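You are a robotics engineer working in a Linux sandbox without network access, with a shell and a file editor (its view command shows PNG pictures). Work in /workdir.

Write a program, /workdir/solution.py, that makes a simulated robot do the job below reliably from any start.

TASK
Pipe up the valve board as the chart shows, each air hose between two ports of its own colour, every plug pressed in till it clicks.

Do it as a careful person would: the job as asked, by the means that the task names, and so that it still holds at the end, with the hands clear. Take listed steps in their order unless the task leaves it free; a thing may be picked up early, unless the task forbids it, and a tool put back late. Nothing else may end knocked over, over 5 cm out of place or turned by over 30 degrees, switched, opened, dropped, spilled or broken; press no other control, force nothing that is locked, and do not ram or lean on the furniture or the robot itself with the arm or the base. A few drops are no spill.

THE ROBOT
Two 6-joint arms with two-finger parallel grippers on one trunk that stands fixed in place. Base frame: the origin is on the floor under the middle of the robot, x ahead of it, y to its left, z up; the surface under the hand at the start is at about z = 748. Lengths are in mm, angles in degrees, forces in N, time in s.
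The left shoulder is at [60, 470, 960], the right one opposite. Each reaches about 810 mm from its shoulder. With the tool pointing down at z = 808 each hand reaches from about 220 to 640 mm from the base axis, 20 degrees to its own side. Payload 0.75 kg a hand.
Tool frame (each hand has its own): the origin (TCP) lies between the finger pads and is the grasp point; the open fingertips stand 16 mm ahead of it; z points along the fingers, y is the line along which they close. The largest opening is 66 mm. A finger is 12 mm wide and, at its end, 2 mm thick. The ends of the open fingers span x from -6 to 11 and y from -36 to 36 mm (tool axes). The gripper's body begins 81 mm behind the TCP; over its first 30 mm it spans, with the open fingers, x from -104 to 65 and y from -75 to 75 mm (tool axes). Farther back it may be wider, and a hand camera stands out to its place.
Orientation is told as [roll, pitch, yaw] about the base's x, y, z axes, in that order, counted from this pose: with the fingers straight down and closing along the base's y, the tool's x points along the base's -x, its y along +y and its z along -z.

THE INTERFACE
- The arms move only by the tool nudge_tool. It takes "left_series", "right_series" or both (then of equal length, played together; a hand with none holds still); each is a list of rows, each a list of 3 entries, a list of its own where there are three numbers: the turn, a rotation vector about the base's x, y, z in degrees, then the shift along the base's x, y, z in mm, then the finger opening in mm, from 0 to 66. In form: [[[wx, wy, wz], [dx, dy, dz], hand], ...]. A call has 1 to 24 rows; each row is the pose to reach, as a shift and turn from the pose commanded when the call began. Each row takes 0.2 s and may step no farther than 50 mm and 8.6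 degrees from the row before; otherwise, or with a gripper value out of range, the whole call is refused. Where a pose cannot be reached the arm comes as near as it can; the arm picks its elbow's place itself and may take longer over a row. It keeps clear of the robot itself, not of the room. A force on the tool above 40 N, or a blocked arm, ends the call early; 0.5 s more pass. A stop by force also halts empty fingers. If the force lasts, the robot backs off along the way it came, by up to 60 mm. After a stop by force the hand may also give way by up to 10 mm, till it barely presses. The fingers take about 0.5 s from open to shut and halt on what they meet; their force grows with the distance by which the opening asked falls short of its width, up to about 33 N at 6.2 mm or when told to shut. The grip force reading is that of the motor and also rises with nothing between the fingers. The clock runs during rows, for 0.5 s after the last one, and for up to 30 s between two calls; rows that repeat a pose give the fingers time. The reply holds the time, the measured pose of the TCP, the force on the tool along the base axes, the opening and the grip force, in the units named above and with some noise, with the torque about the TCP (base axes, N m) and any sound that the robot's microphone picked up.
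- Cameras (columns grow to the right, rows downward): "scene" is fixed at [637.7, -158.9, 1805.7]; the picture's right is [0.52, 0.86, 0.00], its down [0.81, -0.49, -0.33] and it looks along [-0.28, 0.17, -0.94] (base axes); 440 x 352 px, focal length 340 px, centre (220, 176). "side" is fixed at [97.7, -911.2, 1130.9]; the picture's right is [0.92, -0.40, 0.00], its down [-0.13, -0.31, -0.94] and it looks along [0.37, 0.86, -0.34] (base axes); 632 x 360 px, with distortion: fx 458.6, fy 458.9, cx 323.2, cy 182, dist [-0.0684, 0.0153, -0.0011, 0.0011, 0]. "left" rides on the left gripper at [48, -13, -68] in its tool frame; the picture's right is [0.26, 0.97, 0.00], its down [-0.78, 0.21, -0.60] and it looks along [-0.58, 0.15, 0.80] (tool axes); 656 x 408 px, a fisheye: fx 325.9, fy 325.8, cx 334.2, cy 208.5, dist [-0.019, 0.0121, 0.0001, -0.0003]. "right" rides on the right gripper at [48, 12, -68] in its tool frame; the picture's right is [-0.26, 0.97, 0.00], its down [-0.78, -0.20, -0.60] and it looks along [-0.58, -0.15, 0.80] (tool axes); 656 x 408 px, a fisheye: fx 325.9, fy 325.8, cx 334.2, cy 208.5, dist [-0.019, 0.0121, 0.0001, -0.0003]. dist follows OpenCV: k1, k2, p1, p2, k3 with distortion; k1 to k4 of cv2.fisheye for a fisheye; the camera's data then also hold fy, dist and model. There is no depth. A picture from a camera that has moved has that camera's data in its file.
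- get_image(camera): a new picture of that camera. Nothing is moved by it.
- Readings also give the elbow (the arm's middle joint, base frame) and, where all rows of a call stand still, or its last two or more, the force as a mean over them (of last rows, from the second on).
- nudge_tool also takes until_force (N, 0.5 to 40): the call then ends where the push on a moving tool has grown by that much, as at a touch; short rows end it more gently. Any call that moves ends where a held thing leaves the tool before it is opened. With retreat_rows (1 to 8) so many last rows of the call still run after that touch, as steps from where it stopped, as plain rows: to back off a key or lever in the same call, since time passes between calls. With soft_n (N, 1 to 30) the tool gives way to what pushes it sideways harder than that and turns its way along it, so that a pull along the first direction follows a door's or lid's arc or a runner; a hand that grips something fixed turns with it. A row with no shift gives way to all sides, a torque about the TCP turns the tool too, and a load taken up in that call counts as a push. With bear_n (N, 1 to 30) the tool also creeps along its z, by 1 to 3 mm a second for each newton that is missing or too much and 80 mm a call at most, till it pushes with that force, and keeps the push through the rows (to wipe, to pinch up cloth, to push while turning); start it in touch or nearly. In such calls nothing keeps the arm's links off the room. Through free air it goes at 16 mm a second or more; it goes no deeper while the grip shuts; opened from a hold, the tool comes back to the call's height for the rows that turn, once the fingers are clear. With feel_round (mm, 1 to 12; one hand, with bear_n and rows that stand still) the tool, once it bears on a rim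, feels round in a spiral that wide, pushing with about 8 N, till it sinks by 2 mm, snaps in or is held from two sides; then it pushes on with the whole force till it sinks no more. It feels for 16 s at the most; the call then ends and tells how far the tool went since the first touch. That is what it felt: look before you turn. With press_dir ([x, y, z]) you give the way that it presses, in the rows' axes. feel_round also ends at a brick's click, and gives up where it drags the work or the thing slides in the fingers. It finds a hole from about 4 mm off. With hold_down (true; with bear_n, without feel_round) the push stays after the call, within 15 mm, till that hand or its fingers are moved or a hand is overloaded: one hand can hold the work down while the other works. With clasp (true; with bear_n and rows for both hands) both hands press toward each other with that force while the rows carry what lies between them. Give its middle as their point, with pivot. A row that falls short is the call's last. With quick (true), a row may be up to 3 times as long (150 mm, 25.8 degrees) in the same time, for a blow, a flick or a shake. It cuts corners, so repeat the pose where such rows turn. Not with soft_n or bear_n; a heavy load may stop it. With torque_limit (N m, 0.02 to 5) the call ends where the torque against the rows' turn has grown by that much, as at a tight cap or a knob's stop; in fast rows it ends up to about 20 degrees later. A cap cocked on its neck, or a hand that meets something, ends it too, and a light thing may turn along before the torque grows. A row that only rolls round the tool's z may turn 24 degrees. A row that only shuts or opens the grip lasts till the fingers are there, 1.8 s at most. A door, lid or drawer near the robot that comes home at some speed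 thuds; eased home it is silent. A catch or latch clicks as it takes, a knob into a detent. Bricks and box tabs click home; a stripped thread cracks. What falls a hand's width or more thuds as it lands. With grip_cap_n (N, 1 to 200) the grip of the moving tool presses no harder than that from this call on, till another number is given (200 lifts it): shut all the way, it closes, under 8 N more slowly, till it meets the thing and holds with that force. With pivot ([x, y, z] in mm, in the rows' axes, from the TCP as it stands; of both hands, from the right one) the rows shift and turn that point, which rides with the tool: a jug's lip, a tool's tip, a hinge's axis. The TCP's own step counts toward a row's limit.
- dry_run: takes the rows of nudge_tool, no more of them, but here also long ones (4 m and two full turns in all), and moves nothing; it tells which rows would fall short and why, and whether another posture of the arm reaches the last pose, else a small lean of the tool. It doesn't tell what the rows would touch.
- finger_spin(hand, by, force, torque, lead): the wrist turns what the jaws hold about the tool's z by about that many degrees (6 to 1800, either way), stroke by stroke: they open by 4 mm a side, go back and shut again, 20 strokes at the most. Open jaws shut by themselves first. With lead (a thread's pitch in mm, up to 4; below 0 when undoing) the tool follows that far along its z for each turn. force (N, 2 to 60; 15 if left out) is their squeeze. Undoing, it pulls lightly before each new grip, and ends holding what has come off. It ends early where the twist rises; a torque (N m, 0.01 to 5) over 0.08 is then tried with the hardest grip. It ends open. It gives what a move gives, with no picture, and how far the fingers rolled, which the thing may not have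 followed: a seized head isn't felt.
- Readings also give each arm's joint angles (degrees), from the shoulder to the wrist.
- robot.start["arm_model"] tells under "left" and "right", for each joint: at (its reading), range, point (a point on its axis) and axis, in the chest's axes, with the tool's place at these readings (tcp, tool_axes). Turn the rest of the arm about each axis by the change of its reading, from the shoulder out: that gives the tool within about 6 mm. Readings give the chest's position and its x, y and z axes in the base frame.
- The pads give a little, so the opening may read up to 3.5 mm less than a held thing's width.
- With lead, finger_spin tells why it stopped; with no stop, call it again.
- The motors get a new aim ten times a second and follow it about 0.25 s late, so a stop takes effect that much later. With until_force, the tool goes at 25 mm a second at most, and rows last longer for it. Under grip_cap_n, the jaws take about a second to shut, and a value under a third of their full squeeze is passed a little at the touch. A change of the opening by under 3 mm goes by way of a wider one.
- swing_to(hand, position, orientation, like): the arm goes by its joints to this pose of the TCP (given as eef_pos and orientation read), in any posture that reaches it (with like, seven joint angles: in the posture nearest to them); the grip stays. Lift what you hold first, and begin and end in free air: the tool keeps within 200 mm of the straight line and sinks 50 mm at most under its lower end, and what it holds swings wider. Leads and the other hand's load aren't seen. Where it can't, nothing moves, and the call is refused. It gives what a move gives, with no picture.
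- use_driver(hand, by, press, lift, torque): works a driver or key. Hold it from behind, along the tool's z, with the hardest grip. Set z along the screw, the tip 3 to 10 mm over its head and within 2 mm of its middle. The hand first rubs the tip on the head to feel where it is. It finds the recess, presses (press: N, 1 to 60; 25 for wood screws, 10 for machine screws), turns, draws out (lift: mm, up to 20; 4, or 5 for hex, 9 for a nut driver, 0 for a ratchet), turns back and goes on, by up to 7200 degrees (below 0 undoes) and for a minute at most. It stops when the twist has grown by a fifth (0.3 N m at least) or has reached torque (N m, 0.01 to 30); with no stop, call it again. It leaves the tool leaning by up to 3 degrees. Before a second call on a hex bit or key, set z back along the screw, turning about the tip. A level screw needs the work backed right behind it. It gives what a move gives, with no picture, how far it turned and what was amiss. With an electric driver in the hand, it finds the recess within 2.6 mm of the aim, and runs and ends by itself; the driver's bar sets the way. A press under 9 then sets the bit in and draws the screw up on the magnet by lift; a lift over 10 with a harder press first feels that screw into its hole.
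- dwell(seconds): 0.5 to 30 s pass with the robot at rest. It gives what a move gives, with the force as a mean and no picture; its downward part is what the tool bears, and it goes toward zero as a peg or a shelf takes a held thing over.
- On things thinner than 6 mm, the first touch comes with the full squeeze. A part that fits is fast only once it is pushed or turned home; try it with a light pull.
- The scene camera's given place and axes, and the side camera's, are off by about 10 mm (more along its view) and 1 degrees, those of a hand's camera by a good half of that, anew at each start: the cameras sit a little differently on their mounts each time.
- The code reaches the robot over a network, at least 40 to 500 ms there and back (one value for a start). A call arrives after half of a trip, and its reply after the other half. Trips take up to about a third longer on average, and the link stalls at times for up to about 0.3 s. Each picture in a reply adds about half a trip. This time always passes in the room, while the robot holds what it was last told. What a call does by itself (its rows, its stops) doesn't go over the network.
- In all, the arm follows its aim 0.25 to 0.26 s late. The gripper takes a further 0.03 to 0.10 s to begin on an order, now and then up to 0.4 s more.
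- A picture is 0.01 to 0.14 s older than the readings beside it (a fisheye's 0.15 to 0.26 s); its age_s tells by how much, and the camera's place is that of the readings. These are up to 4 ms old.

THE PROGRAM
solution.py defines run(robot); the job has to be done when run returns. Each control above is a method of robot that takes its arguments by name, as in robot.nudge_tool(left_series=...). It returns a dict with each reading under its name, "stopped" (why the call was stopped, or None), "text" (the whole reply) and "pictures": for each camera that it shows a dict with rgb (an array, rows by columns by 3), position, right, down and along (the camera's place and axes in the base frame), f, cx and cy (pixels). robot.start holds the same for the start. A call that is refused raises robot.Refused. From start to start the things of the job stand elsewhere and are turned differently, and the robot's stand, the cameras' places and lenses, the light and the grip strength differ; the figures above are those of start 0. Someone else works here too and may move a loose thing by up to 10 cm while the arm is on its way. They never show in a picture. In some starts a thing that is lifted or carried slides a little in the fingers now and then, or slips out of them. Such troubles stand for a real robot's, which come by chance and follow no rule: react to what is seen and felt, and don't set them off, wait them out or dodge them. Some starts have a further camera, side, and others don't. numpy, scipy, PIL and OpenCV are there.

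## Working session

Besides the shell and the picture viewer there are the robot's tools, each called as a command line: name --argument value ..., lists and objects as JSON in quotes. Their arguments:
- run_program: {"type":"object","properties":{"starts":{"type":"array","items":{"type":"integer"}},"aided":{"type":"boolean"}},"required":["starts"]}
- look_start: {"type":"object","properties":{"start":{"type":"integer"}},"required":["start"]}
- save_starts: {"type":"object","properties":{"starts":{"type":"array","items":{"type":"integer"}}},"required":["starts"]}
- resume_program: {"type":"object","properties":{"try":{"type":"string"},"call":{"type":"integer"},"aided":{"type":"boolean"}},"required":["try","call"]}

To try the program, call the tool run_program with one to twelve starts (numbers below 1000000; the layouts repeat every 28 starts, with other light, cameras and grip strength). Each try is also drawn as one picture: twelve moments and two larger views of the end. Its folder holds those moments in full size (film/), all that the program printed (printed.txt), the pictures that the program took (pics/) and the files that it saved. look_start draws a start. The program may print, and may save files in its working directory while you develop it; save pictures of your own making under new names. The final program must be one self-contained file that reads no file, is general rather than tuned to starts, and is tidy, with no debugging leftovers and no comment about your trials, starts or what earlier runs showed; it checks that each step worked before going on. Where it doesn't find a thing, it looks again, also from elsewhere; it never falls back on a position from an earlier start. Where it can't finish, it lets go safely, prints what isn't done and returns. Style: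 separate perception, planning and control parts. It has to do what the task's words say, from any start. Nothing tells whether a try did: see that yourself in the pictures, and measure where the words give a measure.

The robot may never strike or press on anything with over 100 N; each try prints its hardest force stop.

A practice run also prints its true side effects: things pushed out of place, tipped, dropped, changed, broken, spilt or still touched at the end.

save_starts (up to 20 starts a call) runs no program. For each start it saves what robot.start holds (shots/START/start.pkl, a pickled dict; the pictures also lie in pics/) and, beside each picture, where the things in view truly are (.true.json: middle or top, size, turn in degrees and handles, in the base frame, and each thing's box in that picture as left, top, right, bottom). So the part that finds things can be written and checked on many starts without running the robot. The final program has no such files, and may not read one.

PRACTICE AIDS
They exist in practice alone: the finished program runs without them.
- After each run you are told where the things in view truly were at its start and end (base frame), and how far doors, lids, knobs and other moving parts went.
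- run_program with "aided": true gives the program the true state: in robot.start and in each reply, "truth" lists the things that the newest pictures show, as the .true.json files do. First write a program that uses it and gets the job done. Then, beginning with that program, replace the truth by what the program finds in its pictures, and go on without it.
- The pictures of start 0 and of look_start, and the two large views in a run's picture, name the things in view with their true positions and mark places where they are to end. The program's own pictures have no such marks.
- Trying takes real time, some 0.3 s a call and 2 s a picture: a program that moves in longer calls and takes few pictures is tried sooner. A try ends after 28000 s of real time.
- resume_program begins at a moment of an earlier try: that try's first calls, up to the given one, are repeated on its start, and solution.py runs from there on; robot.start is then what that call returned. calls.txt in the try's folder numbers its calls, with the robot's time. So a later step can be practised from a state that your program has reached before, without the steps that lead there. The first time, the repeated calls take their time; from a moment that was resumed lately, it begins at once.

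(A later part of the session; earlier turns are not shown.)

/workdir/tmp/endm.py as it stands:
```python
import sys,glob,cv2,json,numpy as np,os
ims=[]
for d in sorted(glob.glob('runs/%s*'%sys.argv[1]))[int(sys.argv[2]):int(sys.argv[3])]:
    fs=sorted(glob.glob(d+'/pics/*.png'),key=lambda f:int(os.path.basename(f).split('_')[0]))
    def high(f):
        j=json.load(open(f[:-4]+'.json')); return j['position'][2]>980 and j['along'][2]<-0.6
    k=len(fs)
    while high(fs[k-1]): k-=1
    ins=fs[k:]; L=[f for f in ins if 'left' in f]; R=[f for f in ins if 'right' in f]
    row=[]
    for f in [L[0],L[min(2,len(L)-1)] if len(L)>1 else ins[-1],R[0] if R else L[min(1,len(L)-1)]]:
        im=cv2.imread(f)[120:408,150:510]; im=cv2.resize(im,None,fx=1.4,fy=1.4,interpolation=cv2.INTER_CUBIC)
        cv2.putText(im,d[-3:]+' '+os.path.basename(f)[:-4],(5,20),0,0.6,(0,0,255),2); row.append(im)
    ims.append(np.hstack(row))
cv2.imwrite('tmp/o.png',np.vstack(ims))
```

View /workdir/tmp/o0.png

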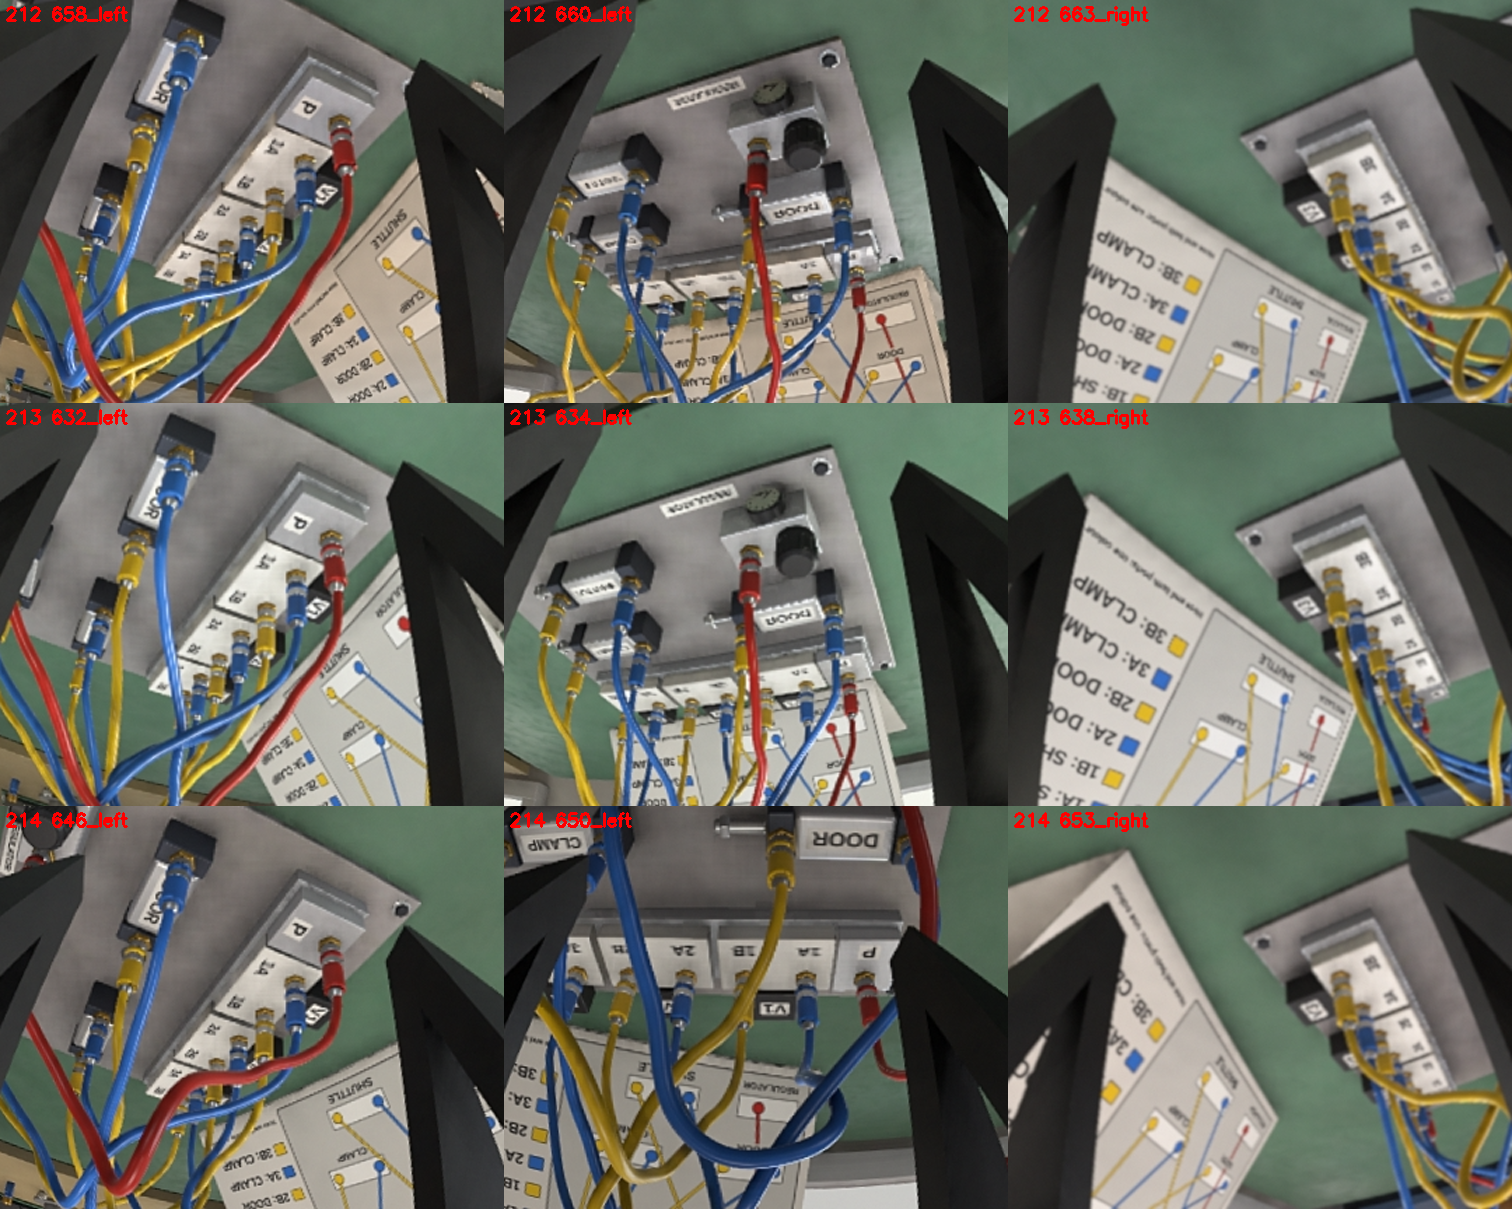

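View /workdir/tmp/o1.png

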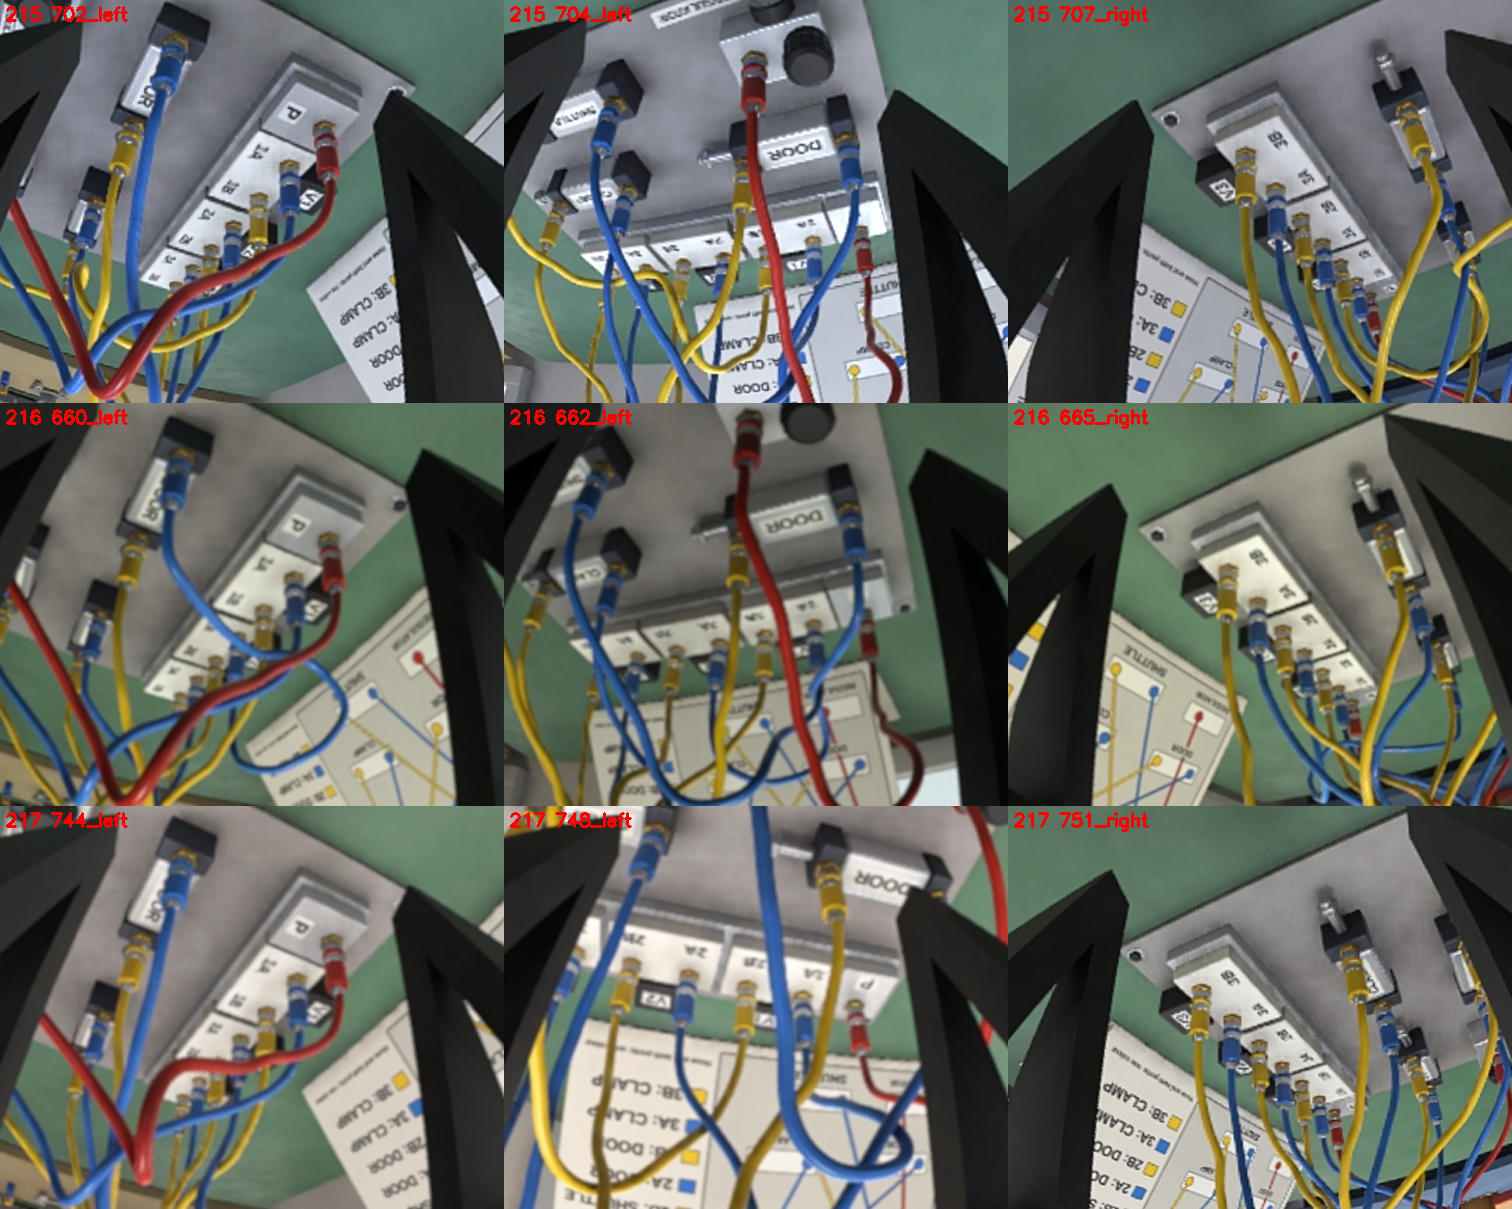

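View /workdir/tmp/o2.png

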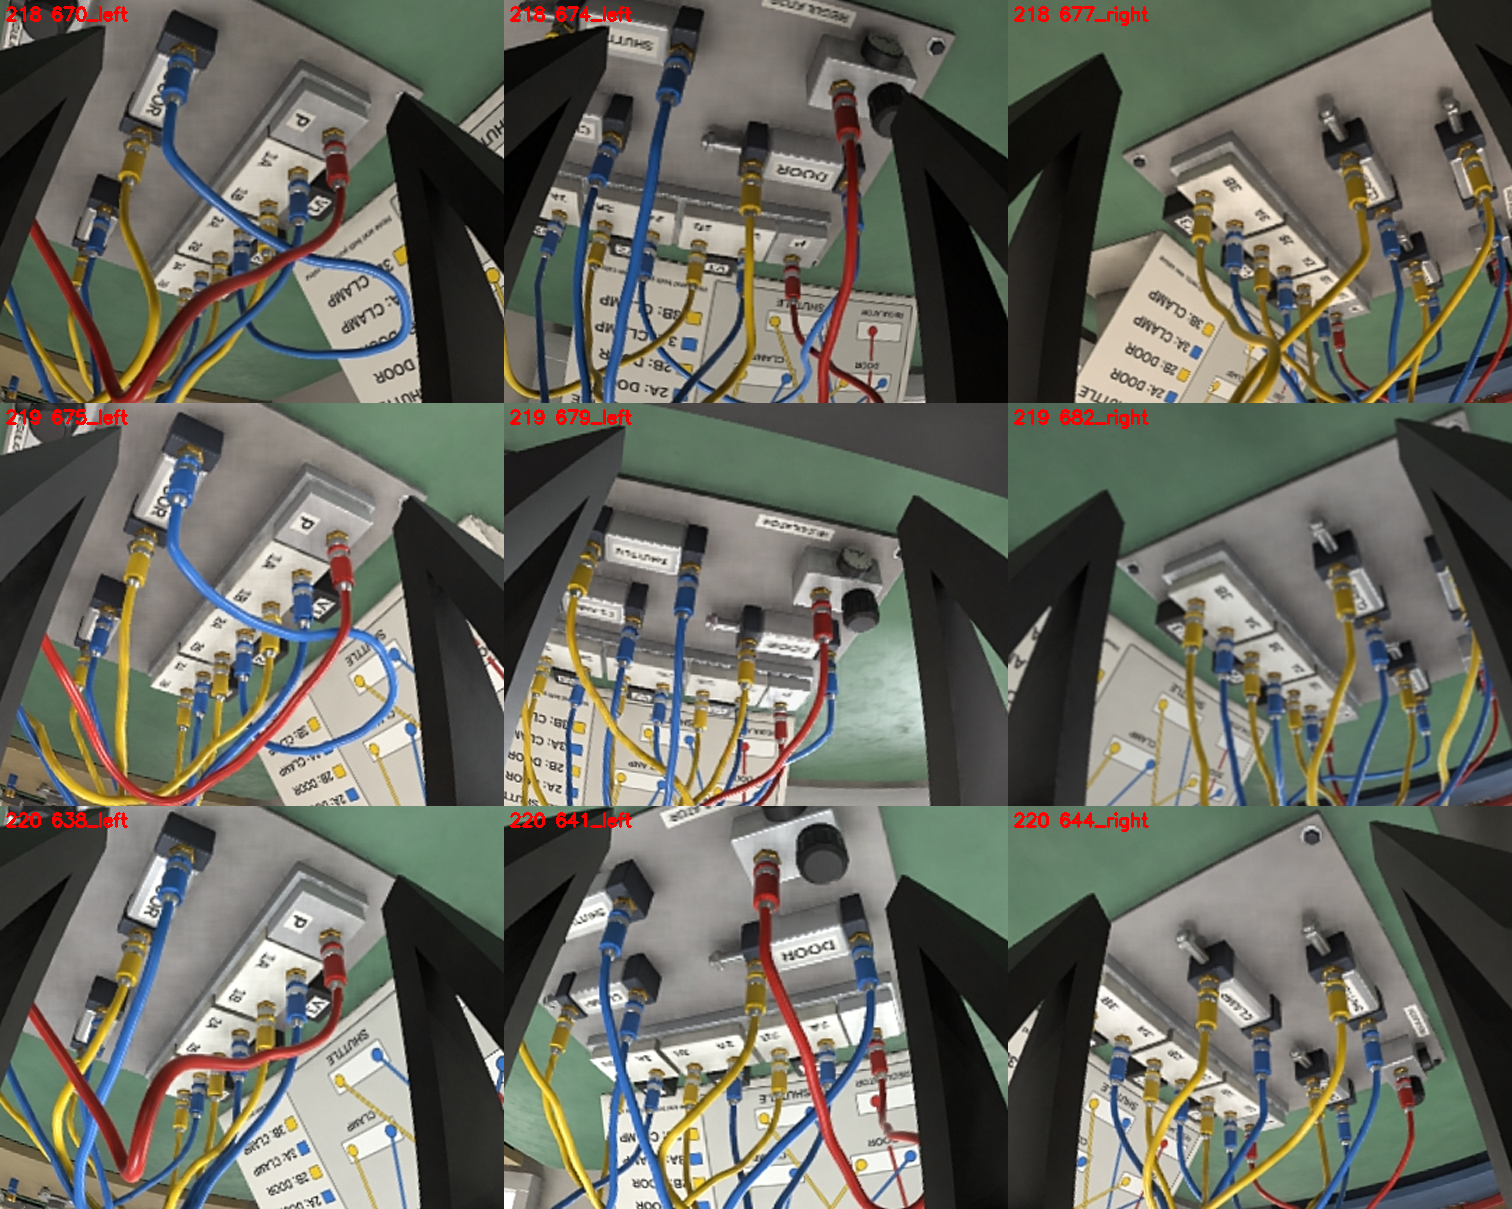

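View /workdir/tmp/o3.png

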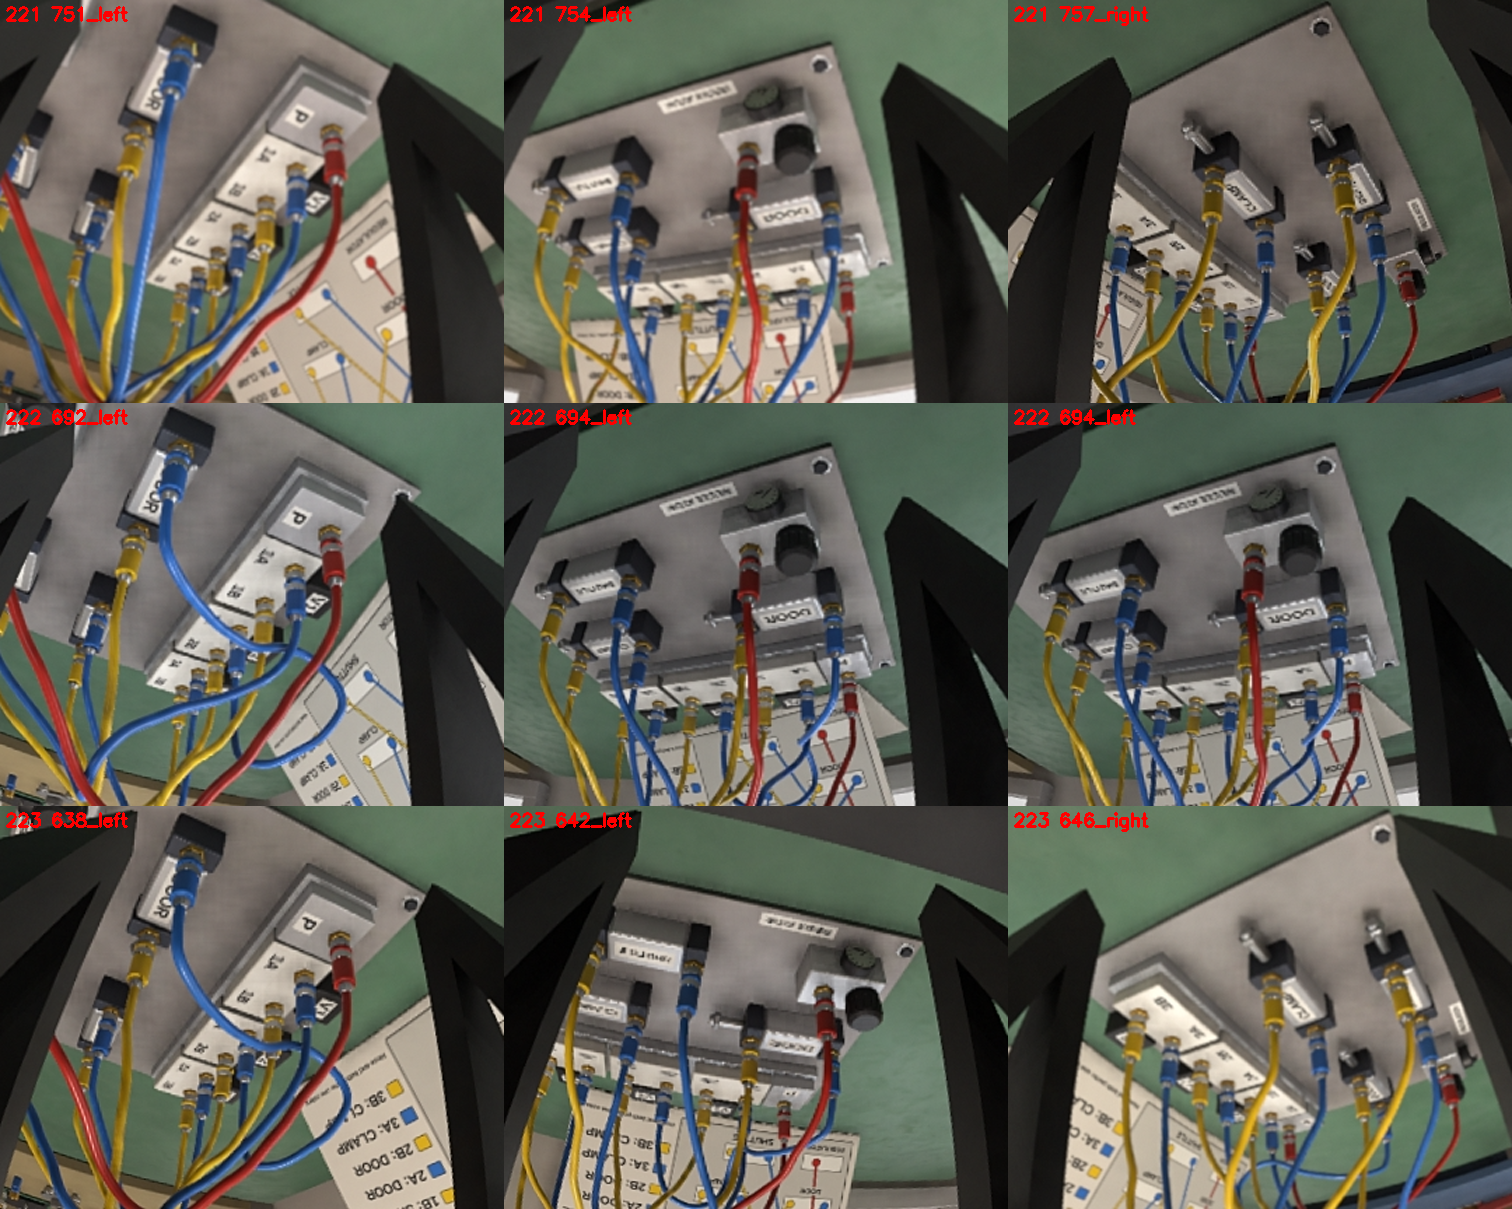

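run_program --starts '[224,225,226,227]'

```text
start 224: the program ran to its end; ended at 1074 s after 585 calls; force stops 0; side effects: none; picture: runs/025_start224/film.png
truly, at the start (base frame, mm): red air hose middle [346.0, 304.0, 746.0]; red hose plug middle [255.0, 225.0, 746.0], turned -39.0 degrees; red hose plug middle [292.0, 197.0, 746.0], turned -37.0 degrees; blue air hose middle [413.0, 336.0, 745.0]; blue hose plug middle [384.0, 223.0, 747.0], turned -10.0 degrees; blue hose plug middle [423.0, 215.0, 746.0], turned -5.0 degrees; yellow air hose middle [347.0, -436.0, 744.0]; yellow hose plug middle [295.0, -327.0, 746.0], turned 16.0 degrees; yellow hose plug middle [330.0, -320.0, 746.0], turned 19.0 degrees; blue air hose middle [409.0, -410.0, 745.0]; blue hose plug middle [398.0, -293.0, 746.0], turned -4.0 degrees; blue hose plug middle [413.0, -292.0, 746.0], turned 6.0 degrees; yellow air hose middle [496.0, 311.0, 744.0]; yellow hose plug middle [457.0, 197.0, 746.0], turned -8.0 degrees; yellow hose plug middle [502.0, 191.0, 746.0], turned -8.0 degrees; blue air hose middle [612.0, 321.0, 744.0]
truly, at the end (base frame, mm): red air hose middle [440.0, 48.0, 907.0]; red hose plug middle [533.0, 82.0, 803.0], turned 122.0 degrees; red hose plug middle [335.0, 55.0, 803.0], turned -159.0 degrees; blue air hose middle [478.0, -119.0, 915.0]; blue hose plug middle [533.0, -138.0, 803.0], turned 147.0 degrees; blue hose plug middle [418.0, -87.0, 803.0], turned -159.0 degrees; yellow air hose middle [446.0, -80.0, 903.0]; yellow hose plug middle [335.0, -123.0, 803.0], turned 20.0 degrees; yellow hose plug middle [533.0, -6.0, 803.0], turned -47.0 degrees; blue air hose middle [445.0, -21.0, 904.0]; blue hose plug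 middle [335.0, -47.0, 803.0], turned 48.0 degrees; blue hose plug middle [533.0, 38.0, 803.0], turned -67.0 degrees; yellow air hose middle [463.0, -57.0, 908.0]; yellow hose plug middle [533.0, -94.0, 803.0], turned 118.0 degrees; yellow hose plug middle [418.0, 17.0, 803.0], turned -159.0 degrees; blue air hose middle [513.0, 22.0, 864.0]
All 7 hoses are plugged in as the chart shows.

start 225: the program ran to its end; ended at 1209 s after 615 calls; force stops 0; side effects: none; picture: runs/025_start225/film.png
truly, at the start (base frame, mm): red air hose middle [347.0, 337.0, 745.0]; red hose plug middle [297.0, 228.0, 746.0], turned -15.0 degrees; red hose plug middle [338.0, 218.0, 746.0], turned -21.0 degrees; blue air hose middle [383.0, 364.0, 747.0]; blue hose plug middle [438.0, 259.0, 746.0], turned 41.0 degrees; blue hose plug middle [460.0, 277.0, 746.0], turned 28.0 degrees; yellow air hose middle [354.0, -439.0, 744.0]; yellow hose plug middle [395.0, -327.0, 746.0], turned -31.0 degrees; yellow hose plug middle [434.0, -350.0, 746.0], turned -31.0 degrees; blue air hose middle [458.0, -398.0, 749.0]; blue hose plug middle [440.0, -283.0, 746.0], turned 1.0 degrees; blue hose plug middle [486.0, -282.0, 746.0], turned 2.0 degrees; yellow air hose middle [530.0, 322.0, 744.0]; yellow hose plug middle [508.0, 204.0, 746.0], turned 1.0 degrees; yellow hose plug middle [554.0, 204.0, 746.0], turned 1.0 degrees; blue air hose middle [597.0, 345.0, 744.0]
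truly, at the end (base frame, mm): red air hose middle [487.0, 57.0, 909.0]; red hose plug middle [583.0, 82.0, 803.0], turned 121.0 degrees; red hose plug middle [385.0, 55.0, 803.0], turned -121.0 degrees; blue air hose middle [475.0, 4.0, 900.0]; blue hose plug middle [385.0, -47.0, 803.0], turned 51.0 degrees; blue hose plug middle [582.0, 38.0, 803.0], turned 115.0 degrees; yellow air hose middle [519.0, -198.0, 903.0]; yellow hose plug middle [468.0, -163.0, 803.0], turned 64.0 degrees; yellow hose plug middle [583.0, -182.0, 803.0], turned 119.0 degrees; blue air hose middle [540.0, -106.0, 915.0]; blue hose plug middle [583.0, -138.0, 803.0], turned 120.0 degrees; blue hose plug middle [468.0, -87.0, 803.0], turned 29.0 degrees; yellow air hose middle [529.0, -42.0, 915.0]; yellow hose plug middle [468.0, 17.0, 803.0], turned -168.0 degrees; yellow hose plug middle [583.0, -94.0, 803.0], turned -64.0 degrees; blue air hose middle [564.0, 26.0, 859.0]
All 7 hoses are plugged in as the chart shows.

start 226: the program ran to its end; ended at 1245 s after 670 calls; force stops 0; side effects: none; picture: runs/025_start226/film.png
truly, at the start (base frame, mm): red air hose middle [324.0, 426.0, 744.0]; red hose plug middle [279.0, 315.0, 746.0], turned -11.0 degrees; red hose plug middle [324.0, 306.0, 746.0], turned -11.0 degrees; blue air hose middle [404.0, 396.0, 744.0]; blue hose plug middle [372.0, 281.0, 746.0], turned -5.0 degrees; blue hose plug middle [418.0, 278.0, 746.0], turned -5.0 degrees; yellow air hose middle [317.0, -290.0, 744.0]; yellow hose plug middle [327.0, -170.0, 746.0], turned -16.0 degrees; yellow hose plug middle [371.0, -183.0, 746.0], turned -16.0 degrees; blue air hose middle [402.0, -329.0, 744.0]; blue hose plug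 middle [421.0, -211.0, 746.0], turned -20.0 degrees; blue hose plug middle [464.0, -227.0, 746.0], turned -20.0 degrees; yellow air hose middle [477.0, 414.0, 744.0]; yellow hose plug middle [469.0, 294.0, 746.0], turned 7.0 degrees; yellow hose plug middle [514.0, 300.0, 746.0], turned 7.0 degrees; blue air hose middle [621.0, 402.0, 744.0]
truly, at the end (base frame, mm): red air hose middle [443.0, 145.0, 903.0]; red hose plug middle [533.0, 182.0, 803.0], turned 123.0 degrees; red hose plug middle [335.0, 155.0, 803.0], turned -109.0 degrees; blue air hose middle [440.0, 88.0, 907.0]; blue hose plug middle [533.0, 138.0, 803.0], turned 139.0 degrees; blue hose plug middle [335.0, 53.0, 803.0], turned -142.0 degrees; yellow air hose middle [447.0, 23.0, 901.0]; yellow hose plug middle [335.0, -23.0, 803.0], turned 79.0 degrees; yellow hose plug middle [533.0, 94.0, 803.0], turned -53.0 degrees; blue air hose middle [470.0, -17.0, 911.0]; blue hose plug middle [418.0, 13.0, 803.0], turned -180.0 degrees; blue hose plug middle [533.0, -38.0, 803.0], turned 120.0 degrees; yellow air hose middle [462.0, 49.0, 913.0]; yellow hose plug middle [418.0, 117.0, 803.0], turned -153.0 degrees; yellow hose plug middle [533.0, 6.0, 803.0], turned -45.0 degrees; blue air hose middle [500.0, 113.0, 850.0]
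Trying again: the left hand lost its hold.
All 7 hoses are plugged in as the chart shows.

start 227: the program ran to its end; ended at 1230 s after 582 calls; force stops 0; side effects: none; picture: runs/025_start227/film.png
truly, at the start (base frame, mm): red air hose middle [332.0, 324.0, 748.0]; red hose plug middle [248.0, 236.0, 746.0], turned -32.0 degrees; red hose plug middle [294.0, 209.0, 746.0], turned -34.0 degrees; blue air hose middle [329.0, 318.0, 747.0]; blue hose plug middle [367.0, 211.0, 748.0], turned -157.0 degrees; blue hose plug middle [393.0, 220.0, 747.0], turned -148.0 degrees; yellow air hose middle [369.0, -450.0, 744.0]; yellow hose plug middle [332.0, -336.0, 746.0], turned 7.0 degrees; yellow hose plug middle [377.0, -331.0, 746.0], turned 7.0 degrees; blue air hose middle [468.0, -423.0, 744.0]; blue hose plug middle [419.0, -313.0, 746.0], turned 13.0 degrees; blue hose plug middle [464.0, -303.0, 746.0], turned 13.0 degrees; yellow air hose middle [513.0, 344.0, 744.0]; yellow hose plug middle [469.0, 232.0, 746.0], turned -11.0 degrees; yellow hose plug middle [514.0, 224.0, 746.0], turned -11.0 degrees; blue air hose middle [612.0, 314.0, 744.0]
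truly, at the end (base frame, mm): red air hose middle [439.0, 49.0, 908.0]; red hose plug middle [533.0, 82.0, 803.0], turned 127.0 degrees; red hose plug middle [335.0, 55.0, 803.0], turned -166.0 degrees; blue air hose middle [448.0, -28.0, 900.0]; blue hose plug middle [335.0, -47.0, 803.0], turned 62.0 degrees; blue hose plug middle [533.0, 38.0, 803.0], turned -72.0 degrees; yellow air hose middle [485.0, -159.0, 915.0]; yellow hose plug middle [533.0, -182.0, 803.0], turned 117.0 degrees; yellow hose plug middle [418.0, -163.0, 803.0], turned -8.0 degrees; blue air hose middle [490.0, -101.0, 915.0]; blue hose plug middle [533.0, -138.0, 803.0], turned 119.0 degrees; blue hose plug middle [418.0, -87.0, 803.0], turned 15.0 degrees; yellow air hose middle [464.0, -33.0, 914.0]; yellow hose plug middle [418.0, 17.0, 803.0], turned -167.0 degrees; yellow hose plug middle [533.0, -94.0, 803.0], turned -58.0 degrees; blue air hose middle [477.0, 8.0, 906.0]
All 7 hoses are plugged in as the chart shows.
```

```bash
cd /workdir; rm -f tmp/o.png; python3 tmp/endm.py 025 0 4 && python3 -c "
import cv2; im=cv2.imread('tmp/o.png'); cv2.imwrite('tmp/o.png',cv2.resize(im,None,fx=0.8,fy=0.8,interpolation=cv2.INTER_AREA))"; cmp solution.py runs/025_start227/solution.py && echo same; sed -n 1,22p solution.py; grep -A1 '^# =====' solution.py | grep '^# [A-Z]'; grep -l "lost its hold" runs/02[345]_*/printed.txt | wc -l; grep -l "Trying again" runs/02[345]_*/printed.txt | wc -l; grep -c "has turned" runs/02[345]_*/printed.txt | grep -v ':0' | wc -l
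```

```text
same
"""Pipe up the valve board: plug each air hose into the two ports that the chart gives for it.

Lengths are in mm, angles in degrees, forces in N.  The parts of this file:
  geometry    rotations, the cameras, the arms' kinematics
  perception  the board and the self-calibration on it, the chart, hoses and plugs
  planning    grasps, insertion poses and paths that keep clear of the room
  control     moving an arm, and the skills built on that
  the job     which hose goes where, and in which order
"""
import contextlib
import functools
import itertools
import re

import cv2
import numpy as np
from scipy.interpolate import interp1d
from scipy.optimize import linear_sum_assignment
from scipy.spatial.transform import Rotation

# ======================================================================================
# Geometry
# Geometry
# Perception: the board, and the arms' calibration on it
# Perception: plugs and hoses
# Perception: the chart
# Planning
# Control: the arms
# Control: the skills
# The job
5
12
4
```

View /workdir/tmp/o.png

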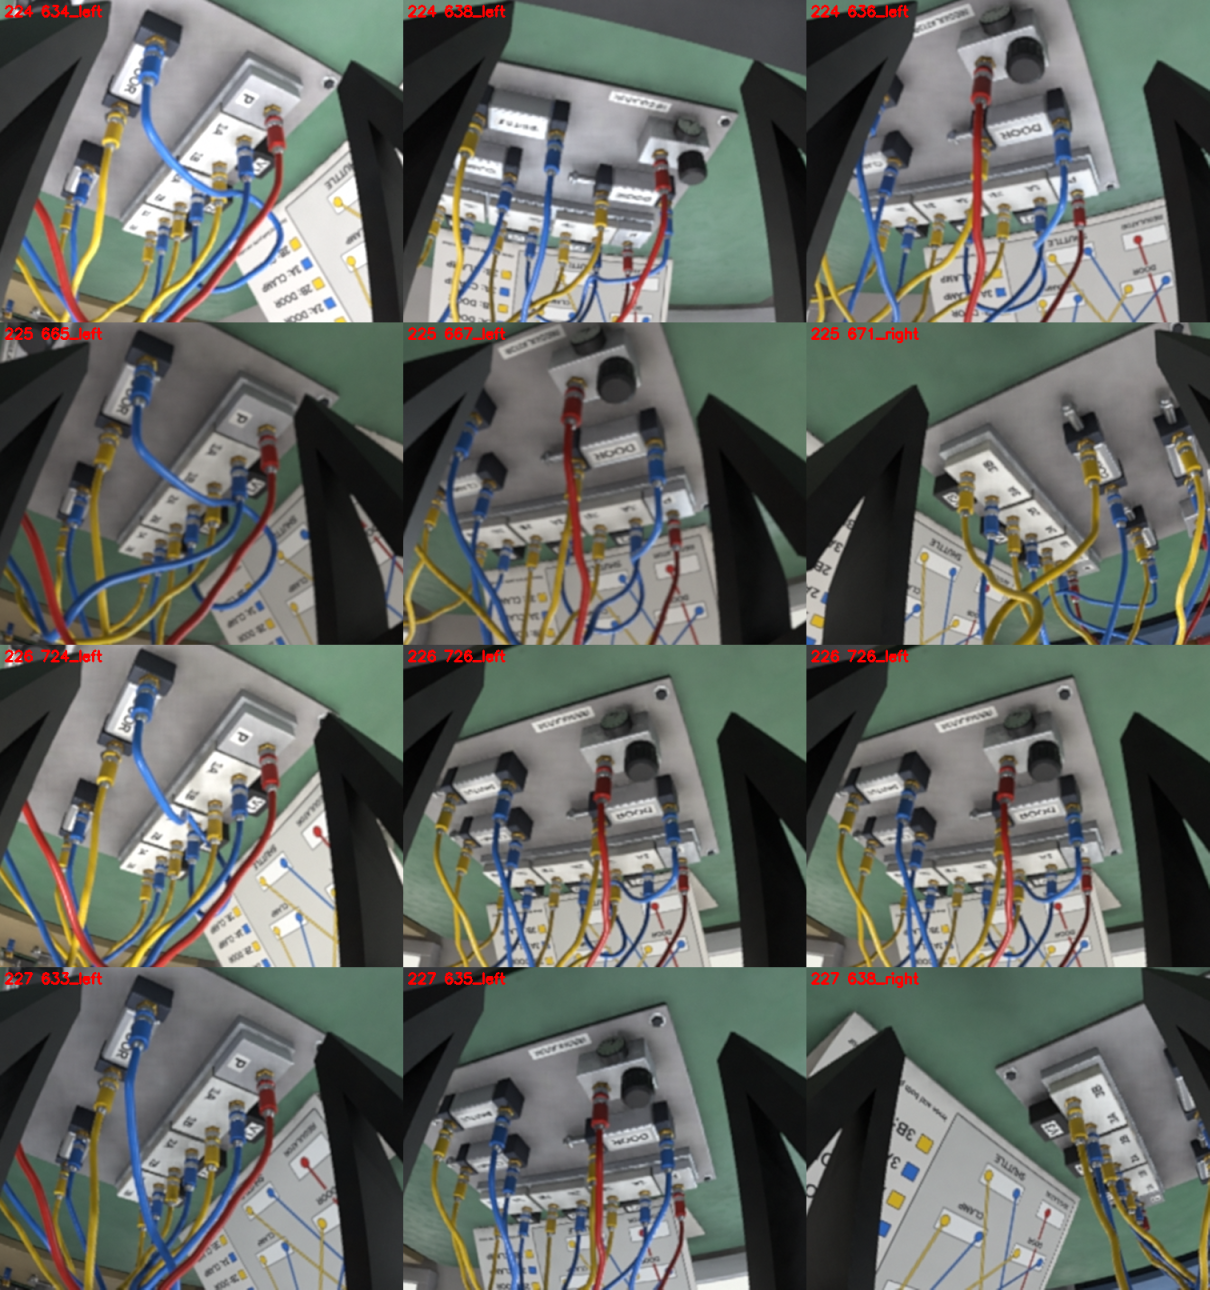

